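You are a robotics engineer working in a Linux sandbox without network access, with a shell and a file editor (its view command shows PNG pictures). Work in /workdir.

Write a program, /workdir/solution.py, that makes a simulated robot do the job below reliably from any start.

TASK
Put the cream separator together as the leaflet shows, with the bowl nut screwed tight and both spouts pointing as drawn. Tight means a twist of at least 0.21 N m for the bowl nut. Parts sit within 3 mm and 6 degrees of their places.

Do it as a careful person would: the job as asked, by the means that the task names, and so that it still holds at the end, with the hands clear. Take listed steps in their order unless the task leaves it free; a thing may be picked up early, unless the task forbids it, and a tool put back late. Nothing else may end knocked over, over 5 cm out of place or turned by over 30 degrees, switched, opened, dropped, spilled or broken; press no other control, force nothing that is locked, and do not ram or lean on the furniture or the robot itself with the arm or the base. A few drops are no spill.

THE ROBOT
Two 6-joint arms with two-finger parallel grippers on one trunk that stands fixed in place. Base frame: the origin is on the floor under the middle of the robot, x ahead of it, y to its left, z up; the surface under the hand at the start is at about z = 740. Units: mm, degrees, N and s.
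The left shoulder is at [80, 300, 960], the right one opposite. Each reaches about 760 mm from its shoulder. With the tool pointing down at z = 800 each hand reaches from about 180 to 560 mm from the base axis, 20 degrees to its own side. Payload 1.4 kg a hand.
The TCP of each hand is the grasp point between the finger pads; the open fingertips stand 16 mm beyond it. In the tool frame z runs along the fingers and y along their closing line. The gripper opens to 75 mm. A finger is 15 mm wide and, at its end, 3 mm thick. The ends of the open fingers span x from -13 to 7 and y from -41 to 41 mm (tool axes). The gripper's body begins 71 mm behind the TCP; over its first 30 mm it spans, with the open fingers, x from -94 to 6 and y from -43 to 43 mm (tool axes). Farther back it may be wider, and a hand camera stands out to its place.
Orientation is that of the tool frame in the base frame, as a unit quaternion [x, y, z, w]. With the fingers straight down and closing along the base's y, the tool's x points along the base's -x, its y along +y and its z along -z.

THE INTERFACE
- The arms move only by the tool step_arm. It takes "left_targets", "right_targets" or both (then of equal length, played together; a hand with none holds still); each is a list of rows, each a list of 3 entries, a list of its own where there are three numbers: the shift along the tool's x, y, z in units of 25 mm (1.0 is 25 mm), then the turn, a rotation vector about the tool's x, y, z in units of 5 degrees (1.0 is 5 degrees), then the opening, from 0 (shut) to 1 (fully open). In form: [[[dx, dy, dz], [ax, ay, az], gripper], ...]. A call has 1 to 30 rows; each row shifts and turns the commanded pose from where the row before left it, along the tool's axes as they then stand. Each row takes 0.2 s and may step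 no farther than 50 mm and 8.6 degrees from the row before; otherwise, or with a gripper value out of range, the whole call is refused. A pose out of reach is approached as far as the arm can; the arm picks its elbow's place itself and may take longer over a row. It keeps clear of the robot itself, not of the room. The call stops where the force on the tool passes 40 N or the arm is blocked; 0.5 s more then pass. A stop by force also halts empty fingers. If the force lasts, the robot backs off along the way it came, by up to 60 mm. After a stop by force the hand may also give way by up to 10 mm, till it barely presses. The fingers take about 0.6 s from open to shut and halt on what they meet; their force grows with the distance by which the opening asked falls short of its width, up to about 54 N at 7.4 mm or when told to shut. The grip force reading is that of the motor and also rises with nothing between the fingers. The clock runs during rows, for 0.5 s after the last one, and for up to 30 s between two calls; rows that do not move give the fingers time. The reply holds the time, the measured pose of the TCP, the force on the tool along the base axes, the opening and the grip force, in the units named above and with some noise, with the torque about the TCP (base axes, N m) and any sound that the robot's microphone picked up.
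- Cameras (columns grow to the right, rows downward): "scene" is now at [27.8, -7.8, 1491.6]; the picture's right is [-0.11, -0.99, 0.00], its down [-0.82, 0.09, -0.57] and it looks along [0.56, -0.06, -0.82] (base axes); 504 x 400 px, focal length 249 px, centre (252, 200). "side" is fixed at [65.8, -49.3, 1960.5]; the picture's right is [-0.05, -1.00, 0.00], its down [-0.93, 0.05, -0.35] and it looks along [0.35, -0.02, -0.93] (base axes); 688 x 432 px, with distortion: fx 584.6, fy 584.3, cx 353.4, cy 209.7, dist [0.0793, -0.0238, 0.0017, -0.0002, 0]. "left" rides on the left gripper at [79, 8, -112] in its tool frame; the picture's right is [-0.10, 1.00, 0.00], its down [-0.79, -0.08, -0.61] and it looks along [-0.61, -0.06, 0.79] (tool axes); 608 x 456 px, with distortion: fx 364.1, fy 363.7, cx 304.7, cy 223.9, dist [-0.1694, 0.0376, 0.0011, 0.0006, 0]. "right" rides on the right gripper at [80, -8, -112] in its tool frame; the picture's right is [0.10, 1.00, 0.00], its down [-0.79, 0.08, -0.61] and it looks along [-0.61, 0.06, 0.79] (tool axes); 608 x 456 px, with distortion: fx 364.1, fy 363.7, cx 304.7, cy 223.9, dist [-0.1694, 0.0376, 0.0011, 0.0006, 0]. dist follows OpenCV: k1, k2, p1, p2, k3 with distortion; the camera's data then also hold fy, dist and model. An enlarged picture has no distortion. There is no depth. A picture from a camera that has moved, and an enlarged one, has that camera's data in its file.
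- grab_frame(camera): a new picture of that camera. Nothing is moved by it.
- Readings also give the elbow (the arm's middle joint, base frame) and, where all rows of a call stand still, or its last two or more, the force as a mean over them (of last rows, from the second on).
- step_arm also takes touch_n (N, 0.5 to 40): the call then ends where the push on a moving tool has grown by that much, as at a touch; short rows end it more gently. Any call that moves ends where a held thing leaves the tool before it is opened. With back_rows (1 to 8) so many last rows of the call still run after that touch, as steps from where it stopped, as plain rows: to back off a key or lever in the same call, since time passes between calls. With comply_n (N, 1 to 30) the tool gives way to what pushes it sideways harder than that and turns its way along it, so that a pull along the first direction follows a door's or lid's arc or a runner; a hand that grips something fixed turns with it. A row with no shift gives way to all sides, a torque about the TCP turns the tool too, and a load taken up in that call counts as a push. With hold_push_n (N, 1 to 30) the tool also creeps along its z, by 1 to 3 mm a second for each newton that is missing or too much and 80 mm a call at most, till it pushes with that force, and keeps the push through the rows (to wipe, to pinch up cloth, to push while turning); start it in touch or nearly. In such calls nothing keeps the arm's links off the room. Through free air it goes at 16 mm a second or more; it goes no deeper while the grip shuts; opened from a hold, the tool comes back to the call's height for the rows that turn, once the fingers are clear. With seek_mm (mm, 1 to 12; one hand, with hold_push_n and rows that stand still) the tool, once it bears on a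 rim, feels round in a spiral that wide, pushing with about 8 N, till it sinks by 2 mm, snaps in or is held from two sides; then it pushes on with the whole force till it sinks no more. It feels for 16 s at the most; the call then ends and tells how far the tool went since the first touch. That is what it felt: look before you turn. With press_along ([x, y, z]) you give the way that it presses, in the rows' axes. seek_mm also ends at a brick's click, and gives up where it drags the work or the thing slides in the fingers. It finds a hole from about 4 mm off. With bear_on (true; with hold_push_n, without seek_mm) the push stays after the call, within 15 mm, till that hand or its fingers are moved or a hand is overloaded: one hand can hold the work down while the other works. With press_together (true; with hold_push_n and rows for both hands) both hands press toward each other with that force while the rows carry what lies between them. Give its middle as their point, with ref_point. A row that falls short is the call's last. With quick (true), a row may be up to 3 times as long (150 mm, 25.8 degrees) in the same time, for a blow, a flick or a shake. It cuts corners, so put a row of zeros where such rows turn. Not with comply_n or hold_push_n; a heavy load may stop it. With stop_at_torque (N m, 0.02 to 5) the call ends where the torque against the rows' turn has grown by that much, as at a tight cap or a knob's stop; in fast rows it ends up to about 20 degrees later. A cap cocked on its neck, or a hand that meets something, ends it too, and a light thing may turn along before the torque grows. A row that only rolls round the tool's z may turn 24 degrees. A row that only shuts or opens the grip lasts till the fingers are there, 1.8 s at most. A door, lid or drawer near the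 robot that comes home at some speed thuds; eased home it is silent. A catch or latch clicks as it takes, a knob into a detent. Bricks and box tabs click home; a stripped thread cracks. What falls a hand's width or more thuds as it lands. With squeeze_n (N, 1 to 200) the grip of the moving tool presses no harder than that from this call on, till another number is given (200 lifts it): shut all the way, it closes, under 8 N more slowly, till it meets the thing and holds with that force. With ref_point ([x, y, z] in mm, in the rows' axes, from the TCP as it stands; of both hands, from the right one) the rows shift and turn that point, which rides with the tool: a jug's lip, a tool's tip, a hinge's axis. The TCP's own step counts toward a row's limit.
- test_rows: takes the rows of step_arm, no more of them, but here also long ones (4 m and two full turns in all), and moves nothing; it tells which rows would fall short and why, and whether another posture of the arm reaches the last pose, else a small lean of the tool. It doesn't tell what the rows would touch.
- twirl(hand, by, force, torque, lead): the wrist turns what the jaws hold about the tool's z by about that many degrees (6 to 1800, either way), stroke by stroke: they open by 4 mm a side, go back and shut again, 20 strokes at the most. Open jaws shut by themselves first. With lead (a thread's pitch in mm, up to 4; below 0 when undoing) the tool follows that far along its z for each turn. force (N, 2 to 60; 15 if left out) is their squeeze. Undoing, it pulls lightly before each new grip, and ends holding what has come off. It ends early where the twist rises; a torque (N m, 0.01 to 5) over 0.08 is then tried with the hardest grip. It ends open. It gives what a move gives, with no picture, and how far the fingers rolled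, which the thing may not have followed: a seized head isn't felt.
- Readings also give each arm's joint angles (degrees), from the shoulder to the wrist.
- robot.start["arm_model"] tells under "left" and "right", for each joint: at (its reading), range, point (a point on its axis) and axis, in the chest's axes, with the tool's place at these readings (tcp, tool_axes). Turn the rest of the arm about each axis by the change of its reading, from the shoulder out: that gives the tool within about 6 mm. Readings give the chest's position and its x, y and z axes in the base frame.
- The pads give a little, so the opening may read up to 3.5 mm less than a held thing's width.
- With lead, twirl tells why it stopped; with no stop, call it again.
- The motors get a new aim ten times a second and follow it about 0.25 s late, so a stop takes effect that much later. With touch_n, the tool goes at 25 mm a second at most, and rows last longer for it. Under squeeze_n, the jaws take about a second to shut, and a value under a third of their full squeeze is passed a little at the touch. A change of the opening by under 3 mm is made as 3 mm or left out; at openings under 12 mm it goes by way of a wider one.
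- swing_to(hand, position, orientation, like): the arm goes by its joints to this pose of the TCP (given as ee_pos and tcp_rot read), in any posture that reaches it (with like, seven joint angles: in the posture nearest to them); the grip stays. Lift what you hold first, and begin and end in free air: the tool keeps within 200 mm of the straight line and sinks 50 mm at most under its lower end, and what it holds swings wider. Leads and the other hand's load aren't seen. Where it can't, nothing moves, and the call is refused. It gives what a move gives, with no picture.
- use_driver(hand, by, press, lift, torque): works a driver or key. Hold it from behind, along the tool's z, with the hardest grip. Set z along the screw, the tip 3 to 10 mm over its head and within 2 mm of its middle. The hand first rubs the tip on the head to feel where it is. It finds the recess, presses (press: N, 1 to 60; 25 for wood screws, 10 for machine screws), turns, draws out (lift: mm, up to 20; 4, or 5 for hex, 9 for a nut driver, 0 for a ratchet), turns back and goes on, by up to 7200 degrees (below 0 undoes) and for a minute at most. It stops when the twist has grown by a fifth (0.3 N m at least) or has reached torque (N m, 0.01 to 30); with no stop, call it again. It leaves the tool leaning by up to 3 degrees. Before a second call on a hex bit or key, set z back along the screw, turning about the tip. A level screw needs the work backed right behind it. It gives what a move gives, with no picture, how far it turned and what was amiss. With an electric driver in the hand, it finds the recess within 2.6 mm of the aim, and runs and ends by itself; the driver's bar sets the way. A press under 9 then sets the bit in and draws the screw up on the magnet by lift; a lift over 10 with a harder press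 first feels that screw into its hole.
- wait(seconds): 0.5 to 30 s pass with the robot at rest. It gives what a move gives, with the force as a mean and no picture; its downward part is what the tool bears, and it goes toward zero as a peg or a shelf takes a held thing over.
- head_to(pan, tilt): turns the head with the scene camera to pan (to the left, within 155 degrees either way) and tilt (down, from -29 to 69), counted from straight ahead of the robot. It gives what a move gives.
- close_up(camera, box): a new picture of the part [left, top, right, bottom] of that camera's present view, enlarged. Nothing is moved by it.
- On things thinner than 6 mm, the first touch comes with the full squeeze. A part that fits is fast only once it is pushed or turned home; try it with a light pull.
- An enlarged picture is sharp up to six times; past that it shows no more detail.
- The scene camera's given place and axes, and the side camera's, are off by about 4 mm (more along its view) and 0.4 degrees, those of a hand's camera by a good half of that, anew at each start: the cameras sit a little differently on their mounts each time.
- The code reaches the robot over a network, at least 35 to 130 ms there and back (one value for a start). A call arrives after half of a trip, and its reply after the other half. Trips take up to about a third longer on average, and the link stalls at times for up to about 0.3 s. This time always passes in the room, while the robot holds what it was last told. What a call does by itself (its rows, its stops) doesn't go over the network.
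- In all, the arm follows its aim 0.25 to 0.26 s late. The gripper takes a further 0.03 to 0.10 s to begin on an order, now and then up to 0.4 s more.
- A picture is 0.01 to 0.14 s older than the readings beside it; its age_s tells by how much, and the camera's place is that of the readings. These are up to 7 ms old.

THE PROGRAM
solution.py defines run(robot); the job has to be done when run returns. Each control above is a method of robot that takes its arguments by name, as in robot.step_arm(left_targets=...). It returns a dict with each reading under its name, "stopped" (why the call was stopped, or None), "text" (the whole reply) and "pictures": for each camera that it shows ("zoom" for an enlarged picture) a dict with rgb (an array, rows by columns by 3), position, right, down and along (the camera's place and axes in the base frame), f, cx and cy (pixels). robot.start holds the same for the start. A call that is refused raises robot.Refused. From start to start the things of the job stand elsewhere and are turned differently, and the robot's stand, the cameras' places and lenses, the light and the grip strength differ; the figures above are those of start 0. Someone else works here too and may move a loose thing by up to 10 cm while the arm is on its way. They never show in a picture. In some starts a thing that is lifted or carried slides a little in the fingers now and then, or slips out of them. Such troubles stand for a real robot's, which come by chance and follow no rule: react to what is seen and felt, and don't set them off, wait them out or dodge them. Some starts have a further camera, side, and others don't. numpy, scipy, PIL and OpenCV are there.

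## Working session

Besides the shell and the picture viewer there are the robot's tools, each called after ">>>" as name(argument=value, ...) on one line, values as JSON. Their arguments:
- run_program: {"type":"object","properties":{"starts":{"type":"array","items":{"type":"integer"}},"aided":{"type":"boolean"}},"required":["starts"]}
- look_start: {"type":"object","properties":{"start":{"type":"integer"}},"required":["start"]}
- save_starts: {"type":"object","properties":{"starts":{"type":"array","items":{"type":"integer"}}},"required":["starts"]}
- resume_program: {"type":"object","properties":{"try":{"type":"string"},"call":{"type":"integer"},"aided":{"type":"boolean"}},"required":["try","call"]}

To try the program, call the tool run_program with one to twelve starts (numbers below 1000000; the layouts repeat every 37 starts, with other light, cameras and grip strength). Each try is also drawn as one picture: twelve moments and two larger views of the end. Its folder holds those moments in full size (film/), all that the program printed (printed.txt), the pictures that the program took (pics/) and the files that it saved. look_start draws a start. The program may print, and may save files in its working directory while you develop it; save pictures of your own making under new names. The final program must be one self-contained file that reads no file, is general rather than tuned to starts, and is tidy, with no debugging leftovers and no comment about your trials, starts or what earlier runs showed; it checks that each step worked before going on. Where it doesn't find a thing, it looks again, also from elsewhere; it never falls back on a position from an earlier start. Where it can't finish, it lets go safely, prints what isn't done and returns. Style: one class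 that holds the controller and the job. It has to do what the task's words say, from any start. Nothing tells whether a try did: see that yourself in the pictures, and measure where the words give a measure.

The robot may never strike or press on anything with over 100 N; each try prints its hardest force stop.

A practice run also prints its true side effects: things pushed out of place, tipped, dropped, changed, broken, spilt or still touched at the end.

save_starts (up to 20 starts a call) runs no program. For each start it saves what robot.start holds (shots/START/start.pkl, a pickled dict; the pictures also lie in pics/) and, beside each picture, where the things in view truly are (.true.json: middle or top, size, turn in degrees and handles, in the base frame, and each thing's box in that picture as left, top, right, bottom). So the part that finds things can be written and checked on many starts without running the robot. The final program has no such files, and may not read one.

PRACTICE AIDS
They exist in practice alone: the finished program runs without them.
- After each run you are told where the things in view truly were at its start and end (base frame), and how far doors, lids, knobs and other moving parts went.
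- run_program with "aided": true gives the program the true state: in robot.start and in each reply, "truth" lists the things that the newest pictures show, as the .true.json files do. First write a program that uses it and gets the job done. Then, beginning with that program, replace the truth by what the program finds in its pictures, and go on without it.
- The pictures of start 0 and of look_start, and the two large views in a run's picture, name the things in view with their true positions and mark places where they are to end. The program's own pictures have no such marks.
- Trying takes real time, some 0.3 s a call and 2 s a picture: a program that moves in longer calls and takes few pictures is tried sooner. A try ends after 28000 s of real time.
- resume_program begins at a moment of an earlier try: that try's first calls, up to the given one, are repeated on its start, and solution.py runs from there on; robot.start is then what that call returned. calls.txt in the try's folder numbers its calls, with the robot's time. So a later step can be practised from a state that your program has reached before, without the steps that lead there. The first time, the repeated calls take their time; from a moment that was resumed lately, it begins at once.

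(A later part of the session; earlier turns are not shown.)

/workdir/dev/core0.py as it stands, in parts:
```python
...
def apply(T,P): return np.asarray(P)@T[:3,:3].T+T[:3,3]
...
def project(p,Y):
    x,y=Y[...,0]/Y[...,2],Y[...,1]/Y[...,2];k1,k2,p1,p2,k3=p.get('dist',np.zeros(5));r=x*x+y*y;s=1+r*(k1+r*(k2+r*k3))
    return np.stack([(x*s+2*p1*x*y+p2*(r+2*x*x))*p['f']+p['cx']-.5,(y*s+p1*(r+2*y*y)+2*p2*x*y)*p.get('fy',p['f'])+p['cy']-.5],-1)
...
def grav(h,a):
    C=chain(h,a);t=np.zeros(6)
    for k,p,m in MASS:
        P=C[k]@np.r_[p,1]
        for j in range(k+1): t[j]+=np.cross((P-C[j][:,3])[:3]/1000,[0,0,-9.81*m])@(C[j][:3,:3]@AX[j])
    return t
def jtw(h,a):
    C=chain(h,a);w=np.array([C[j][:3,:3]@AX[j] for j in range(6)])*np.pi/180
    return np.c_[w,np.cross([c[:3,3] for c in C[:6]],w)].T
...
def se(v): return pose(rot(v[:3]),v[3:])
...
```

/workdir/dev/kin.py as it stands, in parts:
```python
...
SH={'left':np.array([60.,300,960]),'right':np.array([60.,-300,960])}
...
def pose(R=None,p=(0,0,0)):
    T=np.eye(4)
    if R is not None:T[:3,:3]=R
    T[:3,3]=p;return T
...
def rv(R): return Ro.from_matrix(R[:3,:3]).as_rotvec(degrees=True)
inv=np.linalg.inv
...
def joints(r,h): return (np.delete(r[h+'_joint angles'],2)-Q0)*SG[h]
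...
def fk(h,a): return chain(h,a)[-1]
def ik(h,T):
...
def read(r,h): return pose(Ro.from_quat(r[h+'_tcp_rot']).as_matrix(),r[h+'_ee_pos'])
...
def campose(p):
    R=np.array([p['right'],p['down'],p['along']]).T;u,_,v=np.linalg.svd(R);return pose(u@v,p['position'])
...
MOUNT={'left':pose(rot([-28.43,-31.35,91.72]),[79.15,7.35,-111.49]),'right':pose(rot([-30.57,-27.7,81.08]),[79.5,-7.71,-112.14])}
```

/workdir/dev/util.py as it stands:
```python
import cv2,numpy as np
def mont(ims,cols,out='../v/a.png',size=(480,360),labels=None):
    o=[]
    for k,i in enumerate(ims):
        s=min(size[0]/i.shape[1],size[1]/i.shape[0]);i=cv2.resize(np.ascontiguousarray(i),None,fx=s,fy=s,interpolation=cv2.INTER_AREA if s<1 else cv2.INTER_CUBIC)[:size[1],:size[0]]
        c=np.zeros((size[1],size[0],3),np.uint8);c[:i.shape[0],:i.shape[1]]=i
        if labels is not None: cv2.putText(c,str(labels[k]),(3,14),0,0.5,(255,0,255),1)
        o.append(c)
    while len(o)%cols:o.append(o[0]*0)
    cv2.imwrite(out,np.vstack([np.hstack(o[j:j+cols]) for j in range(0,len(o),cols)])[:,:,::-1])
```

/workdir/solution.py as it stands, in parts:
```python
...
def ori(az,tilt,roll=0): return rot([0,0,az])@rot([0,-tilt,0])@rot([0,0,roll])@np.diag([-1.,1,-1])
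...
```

```bash
cd /workdir/dev; cat > t.py <<'E'
from core0 import *
from util import *
L=pickle.load(open('../runs/006_start0/log.pkl','rb'))
P=[l for l in L if l[0]=='pic']
g=[p for p in P if p[5]=='own']
gam=lambda i:(255*(i/255.)**.55).astype(np.uint8)
print([(p[3]['right_opening']) for p in g])
q=[p for p in P if p[5]=='grip' and p[1]=='left']
mont([gam(g[i][2]['rgb']) for i in (0,2,10,1,7,11)]+[gam(q[i][2]['rgb'][::-1,::-1]) for i in (1,3,5,9,11,13)],3,size=(608,456))
E
python t.py
```

```text
[74.9, 74.9, 45.0, 45.0, 74.9, 74.9, 22.3, 22.3, 74.9, 74.9, 0.0, 0.0, 45.4, 45.4]
```

View /workdir/v/a.png

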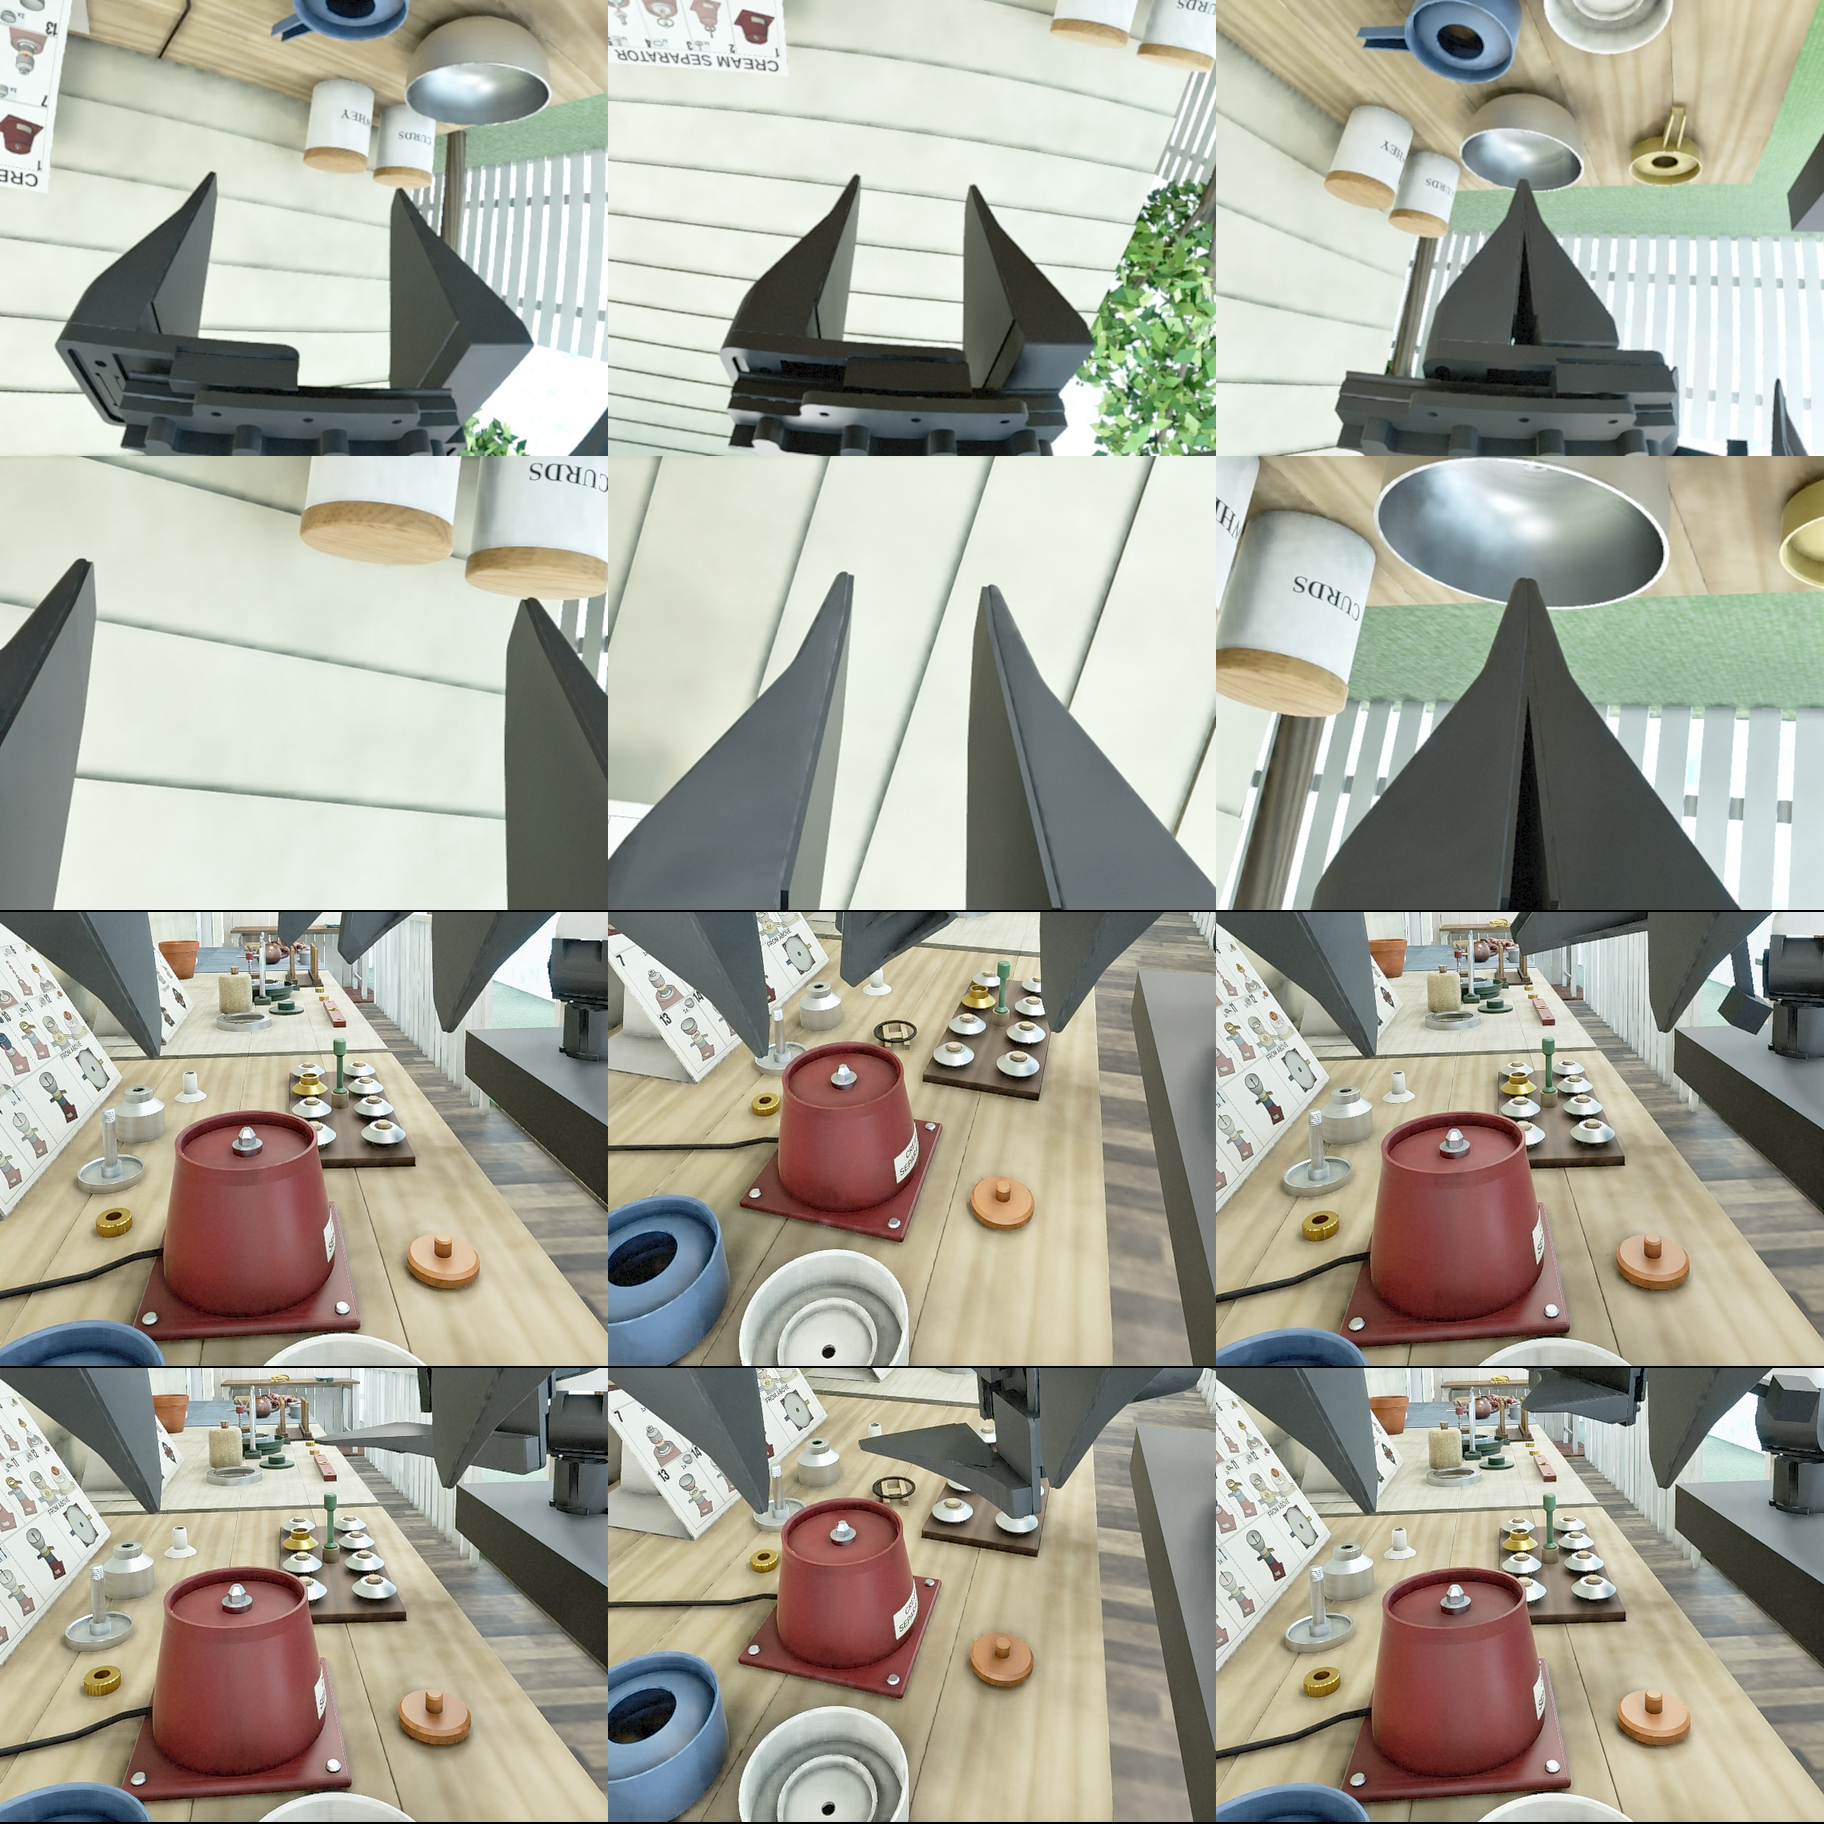

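```bash
cd /workdir/dev; cat > cal0.py <<'E'
CAL0={'left':[-.12,.26,.01,2.83,-.33,.16,-.07,.08,.01,-.67,-1.25,-3.93,.08,-.82,0,12.36,1.34,-2.83],'right':[.17,-.25,.02,-4.84,-.16,5.57,.27,-.08,-.04,-.43,-.18,-3.65,-.4,.17,0,-18.28,4.48,3.83],'scene':[-.09,-.12,.19,4.83,1.34,-12.11]}
E
cat > t.py <<'E'
from core0 import *
from util import *
from cal0 import *
L=pickle.load(open('../runs/006_start0/log.pkl','rb'))
P=[l for l in L if l[0]=='pic']
g=[p for p in P if p[5]=='own'];q=[p for p in P if p[5]=='grip' and p[1]=='scene']
gam=lambda i:(255*(i/255.)**.55).astype(np.uint8)
h='right';c=np.array(CAL0[h])
def tool(r):
    a=ik(h,read(r,h));S=pose(None,SH[h]);return S@se(c[12:])@inv(S)@fk(h,a+c[:6]+np.array([0,.035,.035,.2,.7,.3])*grav(h,a))
ims=[]
for p,sg in [(g[0],1),(g[1],1),(g[1],-1),(g[3],1),(q[5],1),(q[5],-1),(q[7],1),(q[7],-1)]:
    C=MOUNT[h]@se(c[6:12]) if p[1]==h else inv(tool(p[3]))@campose(p[2])@se(CAL0['scene'])
    X,Z=np.meshgrid(np.arange(-100,25,.25),np.arange(-90,30,.25));Y=X*0+sg*p[3]['right_opening']/2
    uv=project(p[2],apply(inv(C),np.dstack([X,Y,Z])));im=cv2.remap(gam(p[2]['rgb']),uv.astype(np.float32),None,2)
    im[::40,::4]=(255,255,0);im[::4,::40]=(255,255,0);im[360]=(255,0,0);im[:,400]=(255,0,0);ims.append(im)
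mont(ims,4,size=(500,480))
E
python t.py
```

```text
(no output)
```

View /workdir/v/a.png

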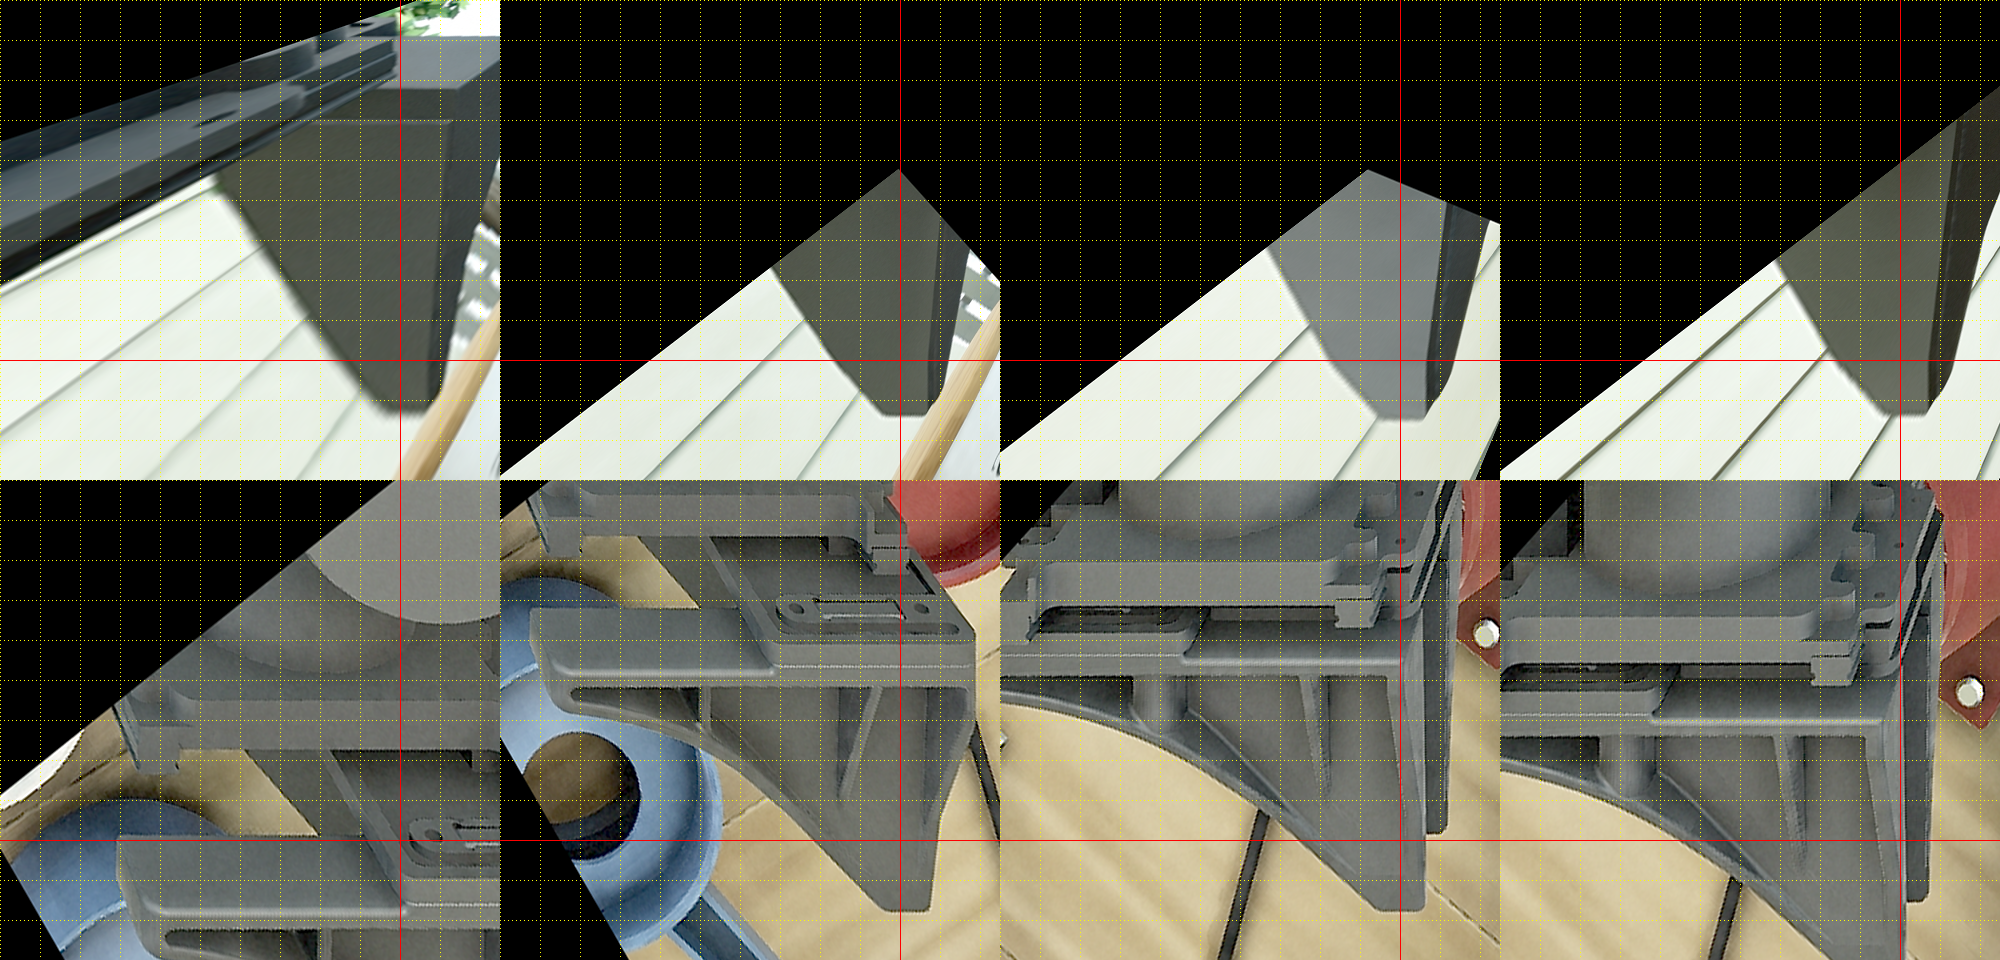

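```bash
cd /workdir/dev; cat > t.py <<'E'
from core0 import *
L=pickle.load(open('../runs/006_start0/log.pkl','rb'))
P=[l for l in L if l[0]=='pic']
for h in SH:
    Q=[p for p in P if p[1]==h and p[6] is None]
    D=np.array([np.r_[rv(inv(read(p[3],h)@MOUNT[h])@campose(p[2])),(inv(read(p[3],h)@MOUNT[h])@campose(p[2]))[:3,3]] for p in Q]);print(h,D.mean(0),D.std(0))
    D=np.array([np.r_[rv(inv(fk(h,joints(p[3],h)))@read(p[3],h)),p[3][h+'_ee_pos']-fk(h,joints(p[3],h))[:3,3]] for p in Q]);print(h,D.mean(0),D.std(0))
    D=np.array([ik(h,campose(p[2])@inv(MOUNT[h]))-joints(p[3],h) for p in Q]);print(D.mean(0),D.std(0))
i=[k for k,p in enumerate(P) if p[1]=='right'][20]
for p in P[i:i+3]:print({k:v for k,v in p[2].items() if k!='rgb'})
for s in (0,3):
    a0,out=pickle.load(open(f'../runs/008_start{s}/out.pkl','rb'));h='right'
    lag=np.array([o[1][-1]-o[3] for o in out]);tau=[]
    for o in out:
        J=jtw(h,o[3])*180/np.pi;F=np.array(o[5]);M=np.array(o[6])+np.cross(np.array(o[4])/1000,F);tau.append(J[:3].T@M+J[3:].T@F/1000)
    tau=np.array(tau)
    print([('%.2f'%np.polyfit(lag[:,j],tau[:,j],1)[0],'%.2f'%np.corrcoef(lag[:,j],tau[:,j])[0,1]) for j in range(6)])
    if s==0:print(np.c_[lag,tau][:26:2])
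E
python t.py
```

```text
left [ 0.06  0.07 -0.04 -0.03  0.02  0.  ] [0.05 0.06 0.08 0.19 0.14 0.16]
left [ 0.   -0.02  0.02 -0.04 -0.05 -0.01] [0.06 0.05 0.07 0.2  0.23 0.27]
[-0.    0.06 -0.05  0.05  0.03  0.07] [0.04 0.04 0.06 0.06 0.05 0.04]
right [ 0.06  0.06 -0.01  0.1   0.01  0.01] [0.07 0.07 0.08 0.18 0.14 0.18]
right [-0.01 -0.    0.01 -0.   -0.05 -0.07] [0.05 0.05 0.06 0.17 0.19 0.23]
[ 0.01  0.06 -0.05  0.08  0.07  0.03] [0.05 0.06 0.09 0.07 0.07 0.06]
{'position': array([ 251.8, -290. , 1040.7]), 'right': array([ 0.02,  1.  , -0.09]), 'down': array([0.68, 0.05, 0.73]), 'along': array([ 0.73, -0.08, -0.68]), 'f': 1510.9, 'cx': 570.4, 'cy': 662.5, 'age_s': 0.037}
{'position': array([ 251.8, -290. , 1040.7]), 'right': array([ 0.02,  1.  , -0.09]), 'down': array([0.68, 0.05, 0.73]), 'along': array([ 0.73, -0.08, -0.68]), 'f': 1528.7, 'cx': 266.2, 'cy': 1025.2, 'age_s': 0.031}
{'position': array([ 246.1, -308. , 1005.8]), 'right': array([-0.24,  0.97, -0.05]), 'down': array([0.57, 0.19, 0.8 ]), 'along': array([ 0.79,  0.16, -0.6 ]), 'f': 364.1, 'cx': 304.7, 'cy': 223.9, 'fy': 363.7, 'dist': array([-0.17,  0.04,  0.  ,  0.  ,  0.  ]), 'model': 'radial', 'age_s': 0.042}
[('-0.37', '-0.31'), ('0.24', '0.49'), ('-1.19', '-0.69'), ('0.94', '0.58'), ('-0.07', '-0.27'), ('-0.03', '-0.25')]
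[[ 0.36  1.07 -0.5  -0.88 -0.5  -0.7  -0.24  0.08  0.55  0.51 -0.09  0.05]
 [ 0.31  0.87 -0.4  -0.28 -0.1  -0.3  -0.7   0.11  0.57  0.5  -0.22  0.06]
 [ 0.36  0.67 -0.1  -0.18 -0.1   0.   -0.09  0.03  0.05  0.05 -0.06  0.02]
 [ 0.31  0.47 -0.2  -0.18  0.2   0.2  -0.01  0.51  0.32  0.07  0.02 -0.06]
 [ 0.26  0.57 -0.4   0.02  0.1   0.4  -0.23 -0.33  0.33  0.49 -0.1   0.03]
 [ 0.11  0.17  0.   -0.08  0.4   0.4  -0.25  0.03  0.    0.   -0.09  0.05]
 [ 0.16  0.37 -0.1   0.02  0.3   0.4   0.21  0.5   1.01  0.72  0.05 -0.02]
 [ 0.21  0.77 -0.4   0.32  0.2   0.5   0.36 -0.23 -0.08  0.05  0.12 -0.02]
 [ 0.06  0.87 -0.7   0.42  0.5   0.4   0.24  0.94  1.36  0.87  0.07 -0.07]
 [ 0.01  0.77 -0.6   0.42  0.4   0.4  -0.14  0.23  0.46  0.34 -0.05 -0.  ]
 [ 0.06  0.67 -0.6   0.32  0.3   0.4  -0.11  0.7   1.09  0.73 -0.07 -0.01]
 [-0.09  0.47 -0.4   0.22 -0.    0.1   0.04 -0.08 -0.26 -0.21  0.03  0.01]
 [-0.04  0.17 -0.1  -0.08 -0.2  -0.1  -0.03 -0.08 -0.3  -0.25 -0.06  0.04]]
[('-0.11', '-0.12'), ('0.14', '0.30'), ('-0.80', '-0.56'), ('0.63', '0.56'), ('-0.08', '-0.36'), ('-0.00', '-0.02')]
```

```bash
mkdir -p /workdir/src; cd /workdir/src; cat > a_geo.py <<'E'
"""Put the cream separator together.

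Both arms are calibrated from pictures of the parts. Each part is then measured,
gripped, measured again in the hand, lowered to its seat and checked there.
Units are mm, degrees, N and s; poses are 4 x 4 matrices in the base frame.
"""
from itertools import product
from types import SimpleNamespace as Record

import cv2
import numpy as np
from numpy.linalg import inv, norm
from scipy.spatial import ConvexHull
from scipy.spatial.transform import Rotation

# ------------------------------------------------------------------ geometry

UP = np.array([0.0, 0.0, 1.0])


def rot(vector):
    return cv2.Rodrigues(np.radians(np.asarray(vector, float)))[0]


def rotvec(matrix):
    return Rotation.from_matrix(matrix[:3, :3]).as_rotvec(degrees=True)


def pose(position=(0, 0, 0), turn=(0, 0, 0)):
    matrix = np.eye(4)
    matrix[:3, :3] = turn if np.ndim(turn) == 2 else rot(turn)
    matrix[:3, 3] = position
    return matrix


def nudge(change):
    """The pose of a six-vector: a turn, then a shift."""
    return pose(change[3:], change[:3])


def apply(matrix, points):
    return np.asarray(points) @ matrix[:3, :3].T + matrix[:3, 3]


def raised(matrix, height):
    return pose(height * UP) @ matrix


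def swung(matrix, centre, angle):
    """A pose turned about the vertical through a centre."""
    return pose(centre, angle * UP) @ pose(-np.asarray(centre)) @ matrix


def blend(start, end, share):
    turn = rot(share * rotvec(end @ inv(start))) @ start[:3, :3]
    return pose(start[:3, 3] + share * (end - start)[:3, 3], turn)


def unit(vectors):
    return vectors / np.maximum(norm(vectors, axis=-1, keepdims=True), 1e-9)


def bearing(vector):
    return np.degrees(np.arctan2(vector[1], vector[0]))


def lean(matrix):
    return np.degrees(np.arccos(np.clip(matrix[2, 2], -1, 1)))


def wrap(angle):
    return (angle + 180) % 360 - 180


def local_twists(matrix):
    """World twists (columns) of small turns and shifts along a pose's own axes."""
    axes = matrix[:3, :3].T
    spin = np.radians(axes)
    return np.block([[spin, np.cross(matrix[:3, 3], spin)], [np.zeros((3, 3)), axes]]).T


# ------------------------------------------------------------------ the arms

HANDS = ("left", "right")
OTHER = {"left": "right", "right": "left"}
SHOULDER = {"left": np.array([60.0, 300, 960]), "right": np.array([60.0, -300, 960])}
JOINT_SIGN = {"left": np.array([-1, 1, 1, 1, 1, 1]), "right": np.array([1, 1, 1, 1, -1, -1])}
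JOINT_ZERO = np.array([0, 0, 90, 90, 90, 0])
JOINT_LOW = np.array([-140, -80, -84, -170, -80, -112])
JOINT_HIGH = np.array([140, 112, 80, -5, 80, 112])
STICTION = np.array([0.08, 0.55, 0.25, 0.15, 0.2, 0.15])
FLEX = np.array([0, 0.035, 0.035, 0.2, 0.7, 0.3])
BACKLASH = np.array([-0.13, -0.03, 0, -0.015, -0.03, -0.03])
LINKS = [(0, 0, 0), (20, 0, 0), (0, 0, 264), (245, 0, 60), (0, 0, -74), (0, 0, 0)]
AXES = np.eye(3)[[2, 1, 1, 1, 0, 2]]
MASSES = np.array([0, 1.4, 1.0, 0.45, 0.4, 0.8])
MASS_CENTRES = np.array([(0, 0, 0), (0, 0, 130), (120, 0, 55), (0, 0, -50), (0, 0, -10), (-10, 0, -80)])
FLANGE_TO_TOOL = pose((-44, 0, -166.3), (0, 180, 0))
MOUNT = {"left": pose((79.15, 7.35, -111.49), (-28.43, -31.35, 91.72)),
         "right": pose((79.5, -7.71, -112.14), (-30.57, -27.7, 81.08))}
PARK = {"left": np.array([75.0, -10, 10, -25, 0, 0]), "right": np.array([-75.0, -10, 10, -25, 0, 0])}
SPAN = 75.0


def chain(hand, angles):
    """The frames of the six joints and of the tool."""
    frames = [pose(SHOULDER[hand])]
    for link, axis, angle in zip(LINKS, AXES, angles):
        frames.append(frames[-1] @ pose(link, axis * angle))
    return np.array(frames[1:] + [frames[-1] @ FLANGE_TO_TOOL])


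def forward(hand, angles):
    return chain(hand, angles)[-1]


def inverse(hand, tool):
    """The elbow-up joint angles for a tool pose, or None beyond reach."""
    flange = tool @ inv(FLANGE_TO_TOOL)
    wrist = flange[:3, 3] - SHOULDER[hand]
    swing = bearing(wrist)
    turn = rot(-swing * UP) @ flange[:3, :3]
    pitch = np.arctan2(turn[0, 2], turn[2, 2])
    out, rise = norm(wrist[:2]) - 20 + 74 * np.sin(pitch), wrist[2] + 74 * np.cos(pitch)
    upper, fore, reach = 264, np.hypot(245, 60), np.hypot(out, rise)
    if not 30 < reach < upper + fore - 0.2:
        return None
    lift = np.arctan2(out, rise) - np.arccos((upper**2 + reach**2 - fore**2) / (2 * upper * reach))
    elbow = np.arcsin((upper**2 + fore**2 - reach**2) / (2 * upper * fore)) + np.arctan2(60, 245)
    side, roll = -np.arcsin(np.clip(turn[1, 2], -1, 1)), np.arctan2(turn[1, 0], turn[1, 1])
    return np.r_[swing, np.degrees([lift, elbow, pitch - lift - elbow, side, roll])]


def joint_twists(frames):
    """World twists (columns) of one degree at each joint."""
    spin = np.radians(np.einsum("jab,jb->ja", frames[:6, :3, :3], AXES))
    return np.c_[spin, np.cross(frames[:6, :3, 3], spin)].T


def jacobian(frames, point):
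    """Turn (degrees) and shift of a point on the tool for one degree at each joint."""
    twists = joint_twists(frames)
    return np.r_[np.degrees(twists[:3]), twists[3:] + np.cross(twists[:3].T, point).T]


def gravity(frames):
    """The torque of the arm's weight about each joint (N m)."""
    centres = np.einsum("jab,jb->ja", frames[:6, :3, :3], MASS_CENTRES) + frames[:6, :3, 3]
    twists = np.degrees(joint_twists(frames))
    rise = twists[5, :, None] + np.outer(twists[0], centres[:, 1]) - np.outer(twists[1], centres[:, 0])
    return -9.81e-3 * np.triu(rise) @ MASSES


def read_joints(reply, hand):
    """Joint angles, refined by the finer reading of the tool's pose."""
    angles = (np.delete(reply[hand + "_joint angles"], 2) - JOINT_ZERO) * JOINT_SIGN[hand]
    tool = pose(reply[hand + "_ee_pos"], Rotation.from_quat(reply[hand + "_tcp_rot"]).as_matrix())
    frames = chain(hand, angles)
    error = np.r_[rotvec(tool @ inv(frames[-1])), (tool - frames[-1])[:3, 3]]
    slope = jacobian(frames, tool[:3, 3])
    weighted = slope.T / np.repeat([0.06, 0.08], 3) ** 2
    return angles + np.linalg.solve(weighted @ slope + np.eye(6) / 0.035**2, weighted @ error)


def slanted(position, heading, tilt):
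    """The tool pointing down, with its tip swung out by a tilt toward a heading."""
    return pose(position, rot(heading * UP) @ rot((0, 180 - tilt, 0)))
E
cat > ../dev/mot.py <<'E'
import pickle
np.set_printoptions(precision=2,suppress=True,linewidth=200)
class Mot:
    def __init__(s,robot):
        s.robot=robot;s.reply=robot.start
        if 'left_ee_pos' not in s.reply:s.reply=robot.wait(seconds=.5)
        s.arms={h:Record(angles=read_joints(s.reply,h),lash=np.zeros(6),play=np.zeros(6),opening=s.reply[h+'_opening'] if s.reply[h+'_grip_force']<1 else 0) for h in HANDS}
        for h,a in s.arms.items():a.command=a.angles.copy()
        s.cal={k:np.array(v) for k,v in CAL0.items()};s.f=open('log.txt','w');s.n=0
    def log(s,*a):print(*a,file=s.f,flush=True)
    def root(s,h):return pose(SHOULDER[h])@nudge(s.cal[h][12:])@pose(-SHOULDER[h])
    def tool(s,h):
        a=s.arms[h];return s.root(h)@forward(h,a.angles+s.cal[h][:6]+FLEX*gravity(chain(h,a.angles))+BACKLASH*a.lash)
    def solve(s,h,T):
        a=inverse(h,inv(s.root(h))@T);a=a-s.cal[h][:6];return a-FLEX*gravity(chain(h,a))
    def send(s,h,path,**k):
        arm=s.arms[h]
        for i in range(0,len(path),30):
            rows=[];before=arm.command;T=forward(h,before)
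            for a in path[i:i+30]:
                N=forward(h,a);D=inv(T)@N;T=N;rows.append([(D[:3,3]/25).tolist(),(rotvec(D)/5).tolist(),float(min(1,arm.opening/SPAN))])
            s.reply=s.robot.step_arm(**{h+'_targets':rows},**k);arm.command=np.array(a)
            new=read_joints(s.reply,h);d=new-arm.angles;arm.angles=new
            arm.lash=np.clip(arm.lash+d/.2,-1,1)
            arm.play=np.where(abs(d)>.12,np.sign(d)*STICTION,np.clip(arm.play+arm.command-before-d,-STICTION,STICTION))
            if s.reply['stopped']:
                s.log('STOP',s.reply['stopped']);arm.command=new.copy();arm.play*=0;return False
        return True
    def jmove(s,h,b,**k):
        a=s.arms[h].command;n=1
        if np.ndim(b)==2:b=s.solve(h,b)
        while 1:
            As=np.linspace(a,b,n+1);Ts=[forward(h,x) for x in As]
            if all(norm((B-A)[:3,3])<35 and norm(rotvec(inv(A)@B))<8 for A,B in zip(Ts,Ts[1:])):break
            n+=1
        return s.send(h,list(As[1:])+[b],**k)
    def line(s,h,T,step=8,**k):
        A=s.tool(h);n=int(max(norm((T-A)[:3,3])/step,norm(rotvec(T@inv(A)))/5))+1
        As=np.array([s.solve(h,blend(A,T,t)) for t in np.linspace(0,1,n+1)])
        return s.follow(h,As,**k)
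    def follow(s,h,As,**k):
        arm=s.arms[h];base=arm.command-arm.play-As[0];play=arm.play;P=[]
        for a,b in zip(As,As[1:]):
            play=np.clip(play+(b-a)*8*STICTION,-STICTION,STICTION);P.append(base+b+play)
        return s.send(h,P,**k)
    def settle(s,h,T,pt=(0,0,0),tol=.7,n=10):
        arm=s.arms[h];hist=[]
        for i in range(n+1):
            A=s.tool(h);e=np.r_[rotvec(T@inv(A)),apply(T,pt)-apply(A,pt)];hist.append('%.1f/%.1f/%.1f'%(norm(e[3:5]),e[5],norm(e[:3])))
            if i==n or norm(e[3:5])<tol and abs(e[5])<1.5*tol and norm(e[:3])<1:break
            J=jacobian(chain(h,arm.angles),apply(forward(h,arm.angles),pt));W=np.array([1.5,1.5,1,1,1,.7]);J=J*W[:,None]
            best=None
            for m in product((0,1),repeat=6):
                Jm=J*m;d=np.linalg.solve(Jm.T@Jm+.15*np.eye(6),Jm.T@(e*W));c=norm(Jm@d-e*W)**2+.15*d@d+.04*sum(m)+.08*np.sum(d*arm.play<0)
                if best is None or c<best[0]:best=c,d
            d=best[1];s.send(h,[arm.command+.8*d+(d!=0)*(np.sign(d)*STICTION-arm.play)])
        s.log('settle',h,' '.join(hist));return e
    def grip(s,h,w,force=None):
        s.arms[h].opening=w;s.send(h,[s.arms[h].command]*(3 if force else 1),**({'squeeze_n':force} if force else {}));s.log('grip',w,s.reply[h+'_opening'],s.reply[h+'_grip_force'])
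    def cam(s,h,p=None):
        if h=='scene':
            p=s.nat('scene');u,_,v=np.linalg.svd(np.c_[p['right'],p['down'],p['along']]);return pose(p['position'],u@v)@nudge(s.cal[h])
        return s.tool(h)@MOUNT[h]@nudge(s.cal[h][6:12])
    def nat(s,h,c={}):
        if h not in c:c[h]=s.robot.grab_frame(camera=h)['pictures'][h]
        return c[h]
    def shot(s,h,X,rad,tag=''):
        p=s.nat(h);C=s.cam(h);Y=apply(inv(C),X);u,v=project(p,Y);H,W=p['rgb'].shape[:2];r=max(rad*p['f']/Y[2],H/12)
        q=s.robot.close_up(camera=h,box=[int(max(0,u-r*W/H)),int(max(0,v-r)),int(min(W,u+r*W/H)),int(min(H,v+r))])['pictures']['zoom']
        s.n+=1;pickle.dump(dict(h=h,p=q,C=C,tools={k:s.tool(k) for k in HANDS},open={k:s.reply[k+'_opening'] for k in HANDS},tag=tag),open('s%03d.pkl'%s.n,'wb'))
def project(p,Y):
    x,y=Y[...,0]/Y[...,2],Y[...,1]/Y[...,2];k1,k2,p1,p2,k3=p.get('dist',np.zeros(5));r=x*x+y*y;s=1+r*(k1+r*(k2+r*k3))
    return np.stack([(x*s+2*p1*x*y+p2*(r+2*x*x))*p['f']+p['cx']-.5,(y*s+p1*(r+2*y*y)+2*p2*x*y)*p.get('fy',p['f'])+p['cy']-.5],-1)
E
cd ../dev; cat > e4.py <<'E'
B=np.array([450.1,-120,740])
def run(robot):
    m=Mot(robot);h='right'
    def hold(p,head,tilt,g=(1,0,8)):return slanted(p,head,tilt)@pose(-np.array(g))
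    def views(tag,X,r=60):
        for c in ('right','left'):m.shot(c,X,r,tag)
    def state(t):m.log(t,m.tool(h)[:3,3]-B,m.arms[h].command-m.arms[h].angles,m.reply[h+'_ft_force'],m.reply[h+'_ft_torque'],[l for l in m.reply['text'].split('\n') if 'sound' in l or 'hear' in l])
    m.jmove('left',slanted(B+[20,110,260],-105,35))
    def move(name,P,gz,w,force,tilt,zin,zend,g=(1,0,8),twist=0):
        m.log('---',name);P=np.array(P,float)
        T=hold(P+gz*UP,bearing(P-SHOULDER[h]),tilt,g);m.arms[h].opening=w
        m.jmove(h,raised(T,190));m.jmove(h,raised(T,50));m.shot(h,P+gz*UP,60,name+' pre');m.line(h,T);m.settle(h,T,g);m.grip(h,0,force);m.shot(h,P+gz*UP,60,name+' grip')
        G=inv(m.tool(h))@pose(P);G[1,3]-=apply(G,gz*UP)[1]
        m.line(h,raised(T,30),5);m.jmove(h,raised(T,220));m.shot(h,apply(m.tool(h),g),60,name+' up')
        hd=bearing(B-SHOULDER[h])-bearing(P-SHOULDER[h]);at=lambda z,t=0:pose(B+z*UP,(hd+t)*UP)@inv(G)
        m.jmove(h,at(zin+30));m.line(h,at(zin));m.settle(h,at(zin),G[:3,3]);views(name+' hover',B+(zin+5)*UP)
        for z in zend:
            m.line(h,at(z),3);m.log(z,(m.tool(h)@G)[:3,3]-B);state('down')
        views(name+' down',B+(z+15)*UP)
        for t in twist or []:
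            m.follow(h,[m.solve(h,at(z,t-10)),m.solve(h,at(z,t-5)),m.solve(h,at(z,t))]);m.log(t,(m.tool(h)@G)[:3,3]-B,m.reply[h+'_ft_torque'])
        m.grip(h,w);m.line(h,m.tool(h)@pose((-10,0,-40)));views(name+' free',B+150*UP);m.jmove(h,at(max(zin+40,220)))
    move('bottom',(608,-280,740),50,40,30,35,125,[112,106,100],twist=range(10,70,10))
    move('ring',(480,-379,749),2,75,3,35,192,[160,135,122],g=(3,0,12))
    move('cone',(558,-528,740),25,45,20,35,192,[170,150,130])
    move('disc',(383,-318,763),1,70,10,35,192,[170,150,135],g=(2,0,10))
    move('disc',(301,-315,763),1,70,10,35,192,[170,150,135],g=(2,0,10))
E
cat > b.sh <<'E'
cat ../src/a_geo.py cal0.py mot.py $1 > ../solution.py
E
cat > sv.py <<'E'
import sys,glob,pickle
from util import *
d=sorted(glob.glob('../runs/*'))[-1] if sys.argv[1]=='-' else glob.glob('../runs/'+sys.argv[1]+'*')[0]
S=[pickle.load(open(f,'rb')) for f in sorted(glob.glob(d+'/s[0-9]*.pkl'))];I=eval('list(range(len(S)))[%s]'%sys.argv[2]) if ':' in sys.argv[2] else eval(sys.argv[2]);c=int(sys.argv[3]);w=min(608,1900//c)
mont([S[i]['p']['rgb'] if S[i]['h']=='scene' else S[i]['p']['rgb'][::-1,::-1] for i in I],c,size=(w,w*3//4),labels=['%d %s'%(i,S[i]['tag']) for i in I])
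E
sh b.sh e4.py; python - <<'E'
import sys;sys.path.insert(0,'..')
import solution as s,core0 as c,numpy as np
a=np.array([20,30,-10,-50,15,30.]);print(s.gravity(s.chain('right',a)),c.grav('right',a),s.inverse('right',s.forward('right',a)),abs(s.slanted((0,0,0),20,30)[:3,:3]-c.ori(20,30)).max(),abs(s.forward('right',a)-c.fk('right',a)).max())
E
```

```text
[ 0.   10.49  6.16  0.81 -0.12 -0.  ] [ 0.   10.49  6.16  0.81 -0.12 -0.  ] [ 20.  30. -10. -50.  15.  30.] 0.0 1.1102230246251565e-16
```

>>> run_program(starts=[0], aided=true)

```text
start 0: the program crashed; ended at 0 s after 0 calls; force stops 0; side effects: none; picture: runs/009_start0/film.png
truly, at the start (base frame, mm): bowl bottom middle [608.0, -280.0, 780.0], turned 97.0 degrees; rubber ring middle [480.0, -379.0, 751.0], turned -68.0 degrees; distributor cone middle [558.0, -528.0, 759.0], turned 40.0 degrees; cone disc middle [301.0, -315.0, 768.0], turned -92.0 degrees; cone disc middle [298.0, -397.0, 768.0], turned -92.0 degrees; cone disc middle [295.0, -479.0, 768.0], turned -92.0 degrees; cone disc middle [292.0, -561.0, 768.0], turned -92.0 degrees; cone disc middle [383.0, -318.0, 768.0], turned -92.0 degrees; cone disc middle [380.0, -400.0, 768.0], turned -92.0 degrees; cone disc middle [374.0, -564.0, 768.0], turned -92.0 degrees; necked disc middle [377.0, -482.0, 773.0], turned -92.0 degrees; bowl hood middle [604.0, -399.0, 769.0], turned -117.0 degrees; milk spout middle [571.0, 56.0, 769.0], turned -14.0 degrees; cream spout middle [348.0, 353.0, 757.0], turned -100.0 degrees; float chamber middle [393.0, 67.0, 761.0], turned -179.0 degrees; float middle [293.0, -104.0, 753.0], turned -144.0 degrees
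truly, at the end (base frame, mm): bowl bottom middle [608.0, -280.0, 780.0], turned 97.0 degrees; rubber ring middle [480.0, -379.0, 751.0], turned -68.0 degrees; distributor cone middle [558.0, -528.0, 759.0], turned 40.0 degrees; cone disc middle [301.0, -315.0, 768.0], turned -92.0 degrees; cone disc middle [298.0, -397.0, 768.0], turned -92.0 degrees; cone disc middle [295.0, -479.0, 768.0], turned -92.0 degrees; cone disc middle [292.0, -561.0, 768.0], turned -92.0 degrees; cone disc middle [383.0, -318.0, 768.0], turned -92.0 degrees; cone disc middle [380.0, -400.0, 768.0], turned -92.0 degrees; cone disc middle [374.0, -564.0, 768.0], turned -92.0 degrees; necked disc middle [377.0, -482.0, 773.0], turned -92.0 degrees; bowl hood middle [604.0, -399.0, 769.0], turned -117.0 degrees; milk spout middle [571.0, 56.0, 769.0], turned -14.0 degrees; cream spout middle [348.0, 353.0, 757.0], turned -100.0 degrees; float chamber middle [393.0, 67.0, 761.0], turned -179.0 degrees; float middle [293.0, -104.0, 753.0], turned -144.0 degrees
Traceback (most recent call last):
  File "solution.py", line 249, in run
    m.jmove('left',slanted(B+[20,110,260],-105,35))
    ~~~~~~~^^^^^^^^^^^^^^^^^^^^^^^^^^^^^^^^^^^^^^^^
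  File "solution.py", line 199, in jmove
    if np.ndim(b)==2:b=s.solve(h,b)
                       ~~~~~~~^^^^^
  File "solution.py", line 183, in solve
    a=inverse(h,inv(s.root(h))@T);a=a-s.cal[h][:6];return a-FLEX*gravity(chain(h,a))
                                    ~^~~~~~~~~~~~~
TypeError: unsupported operand type(s) for -: 'NoneType' and 'float'
```

```bash
cd /workdir/dev; cat $(ls -d ../runs/* | tail -1)/log.txt; python sv.py - : 9
```

```text
Traceback (most recent call last):
  File "/workdir/dev/sv.py", line 5, in <module>
    mont([S[i]['p']['rgb'] if S[i]['h']=='scene' else S[i]['p']['rgb'][::-1,::-1] for i in I],c,size=(w,w*3//4),labels=['%d %s'%(i,S[i]['tag']) for i in I])
    ~~~~^^^^^^^^^^^^^^^^^^^^^^^^^^^^^^^^^^^^^^^^^^^^^^^^^^^^^^^^^^^^^^^^^^^^^^^^^^^^^^^^^^^^^^^^^^^^^^^^^^^^^^^^^^^^^^^^^^^^^^^^^^^^^^^^^^^^^^^^^^^^^^^^^^^^
  File "/workdir/dev/util.py", line 10, in mont
    cv2.imwrite(out,np.vstack([np.hstack(o[j:j+cols]) for j in range(0,len(o),cols)])[:,:,::-1])
                    ~~~~~~~~~^^^^^^^^^^^^^^^^^^^^^^^^^^^^^^^^^^^^^^^^^^^^^^^^^^^^^^^^
ValueError: need at least one array to concatenate
```

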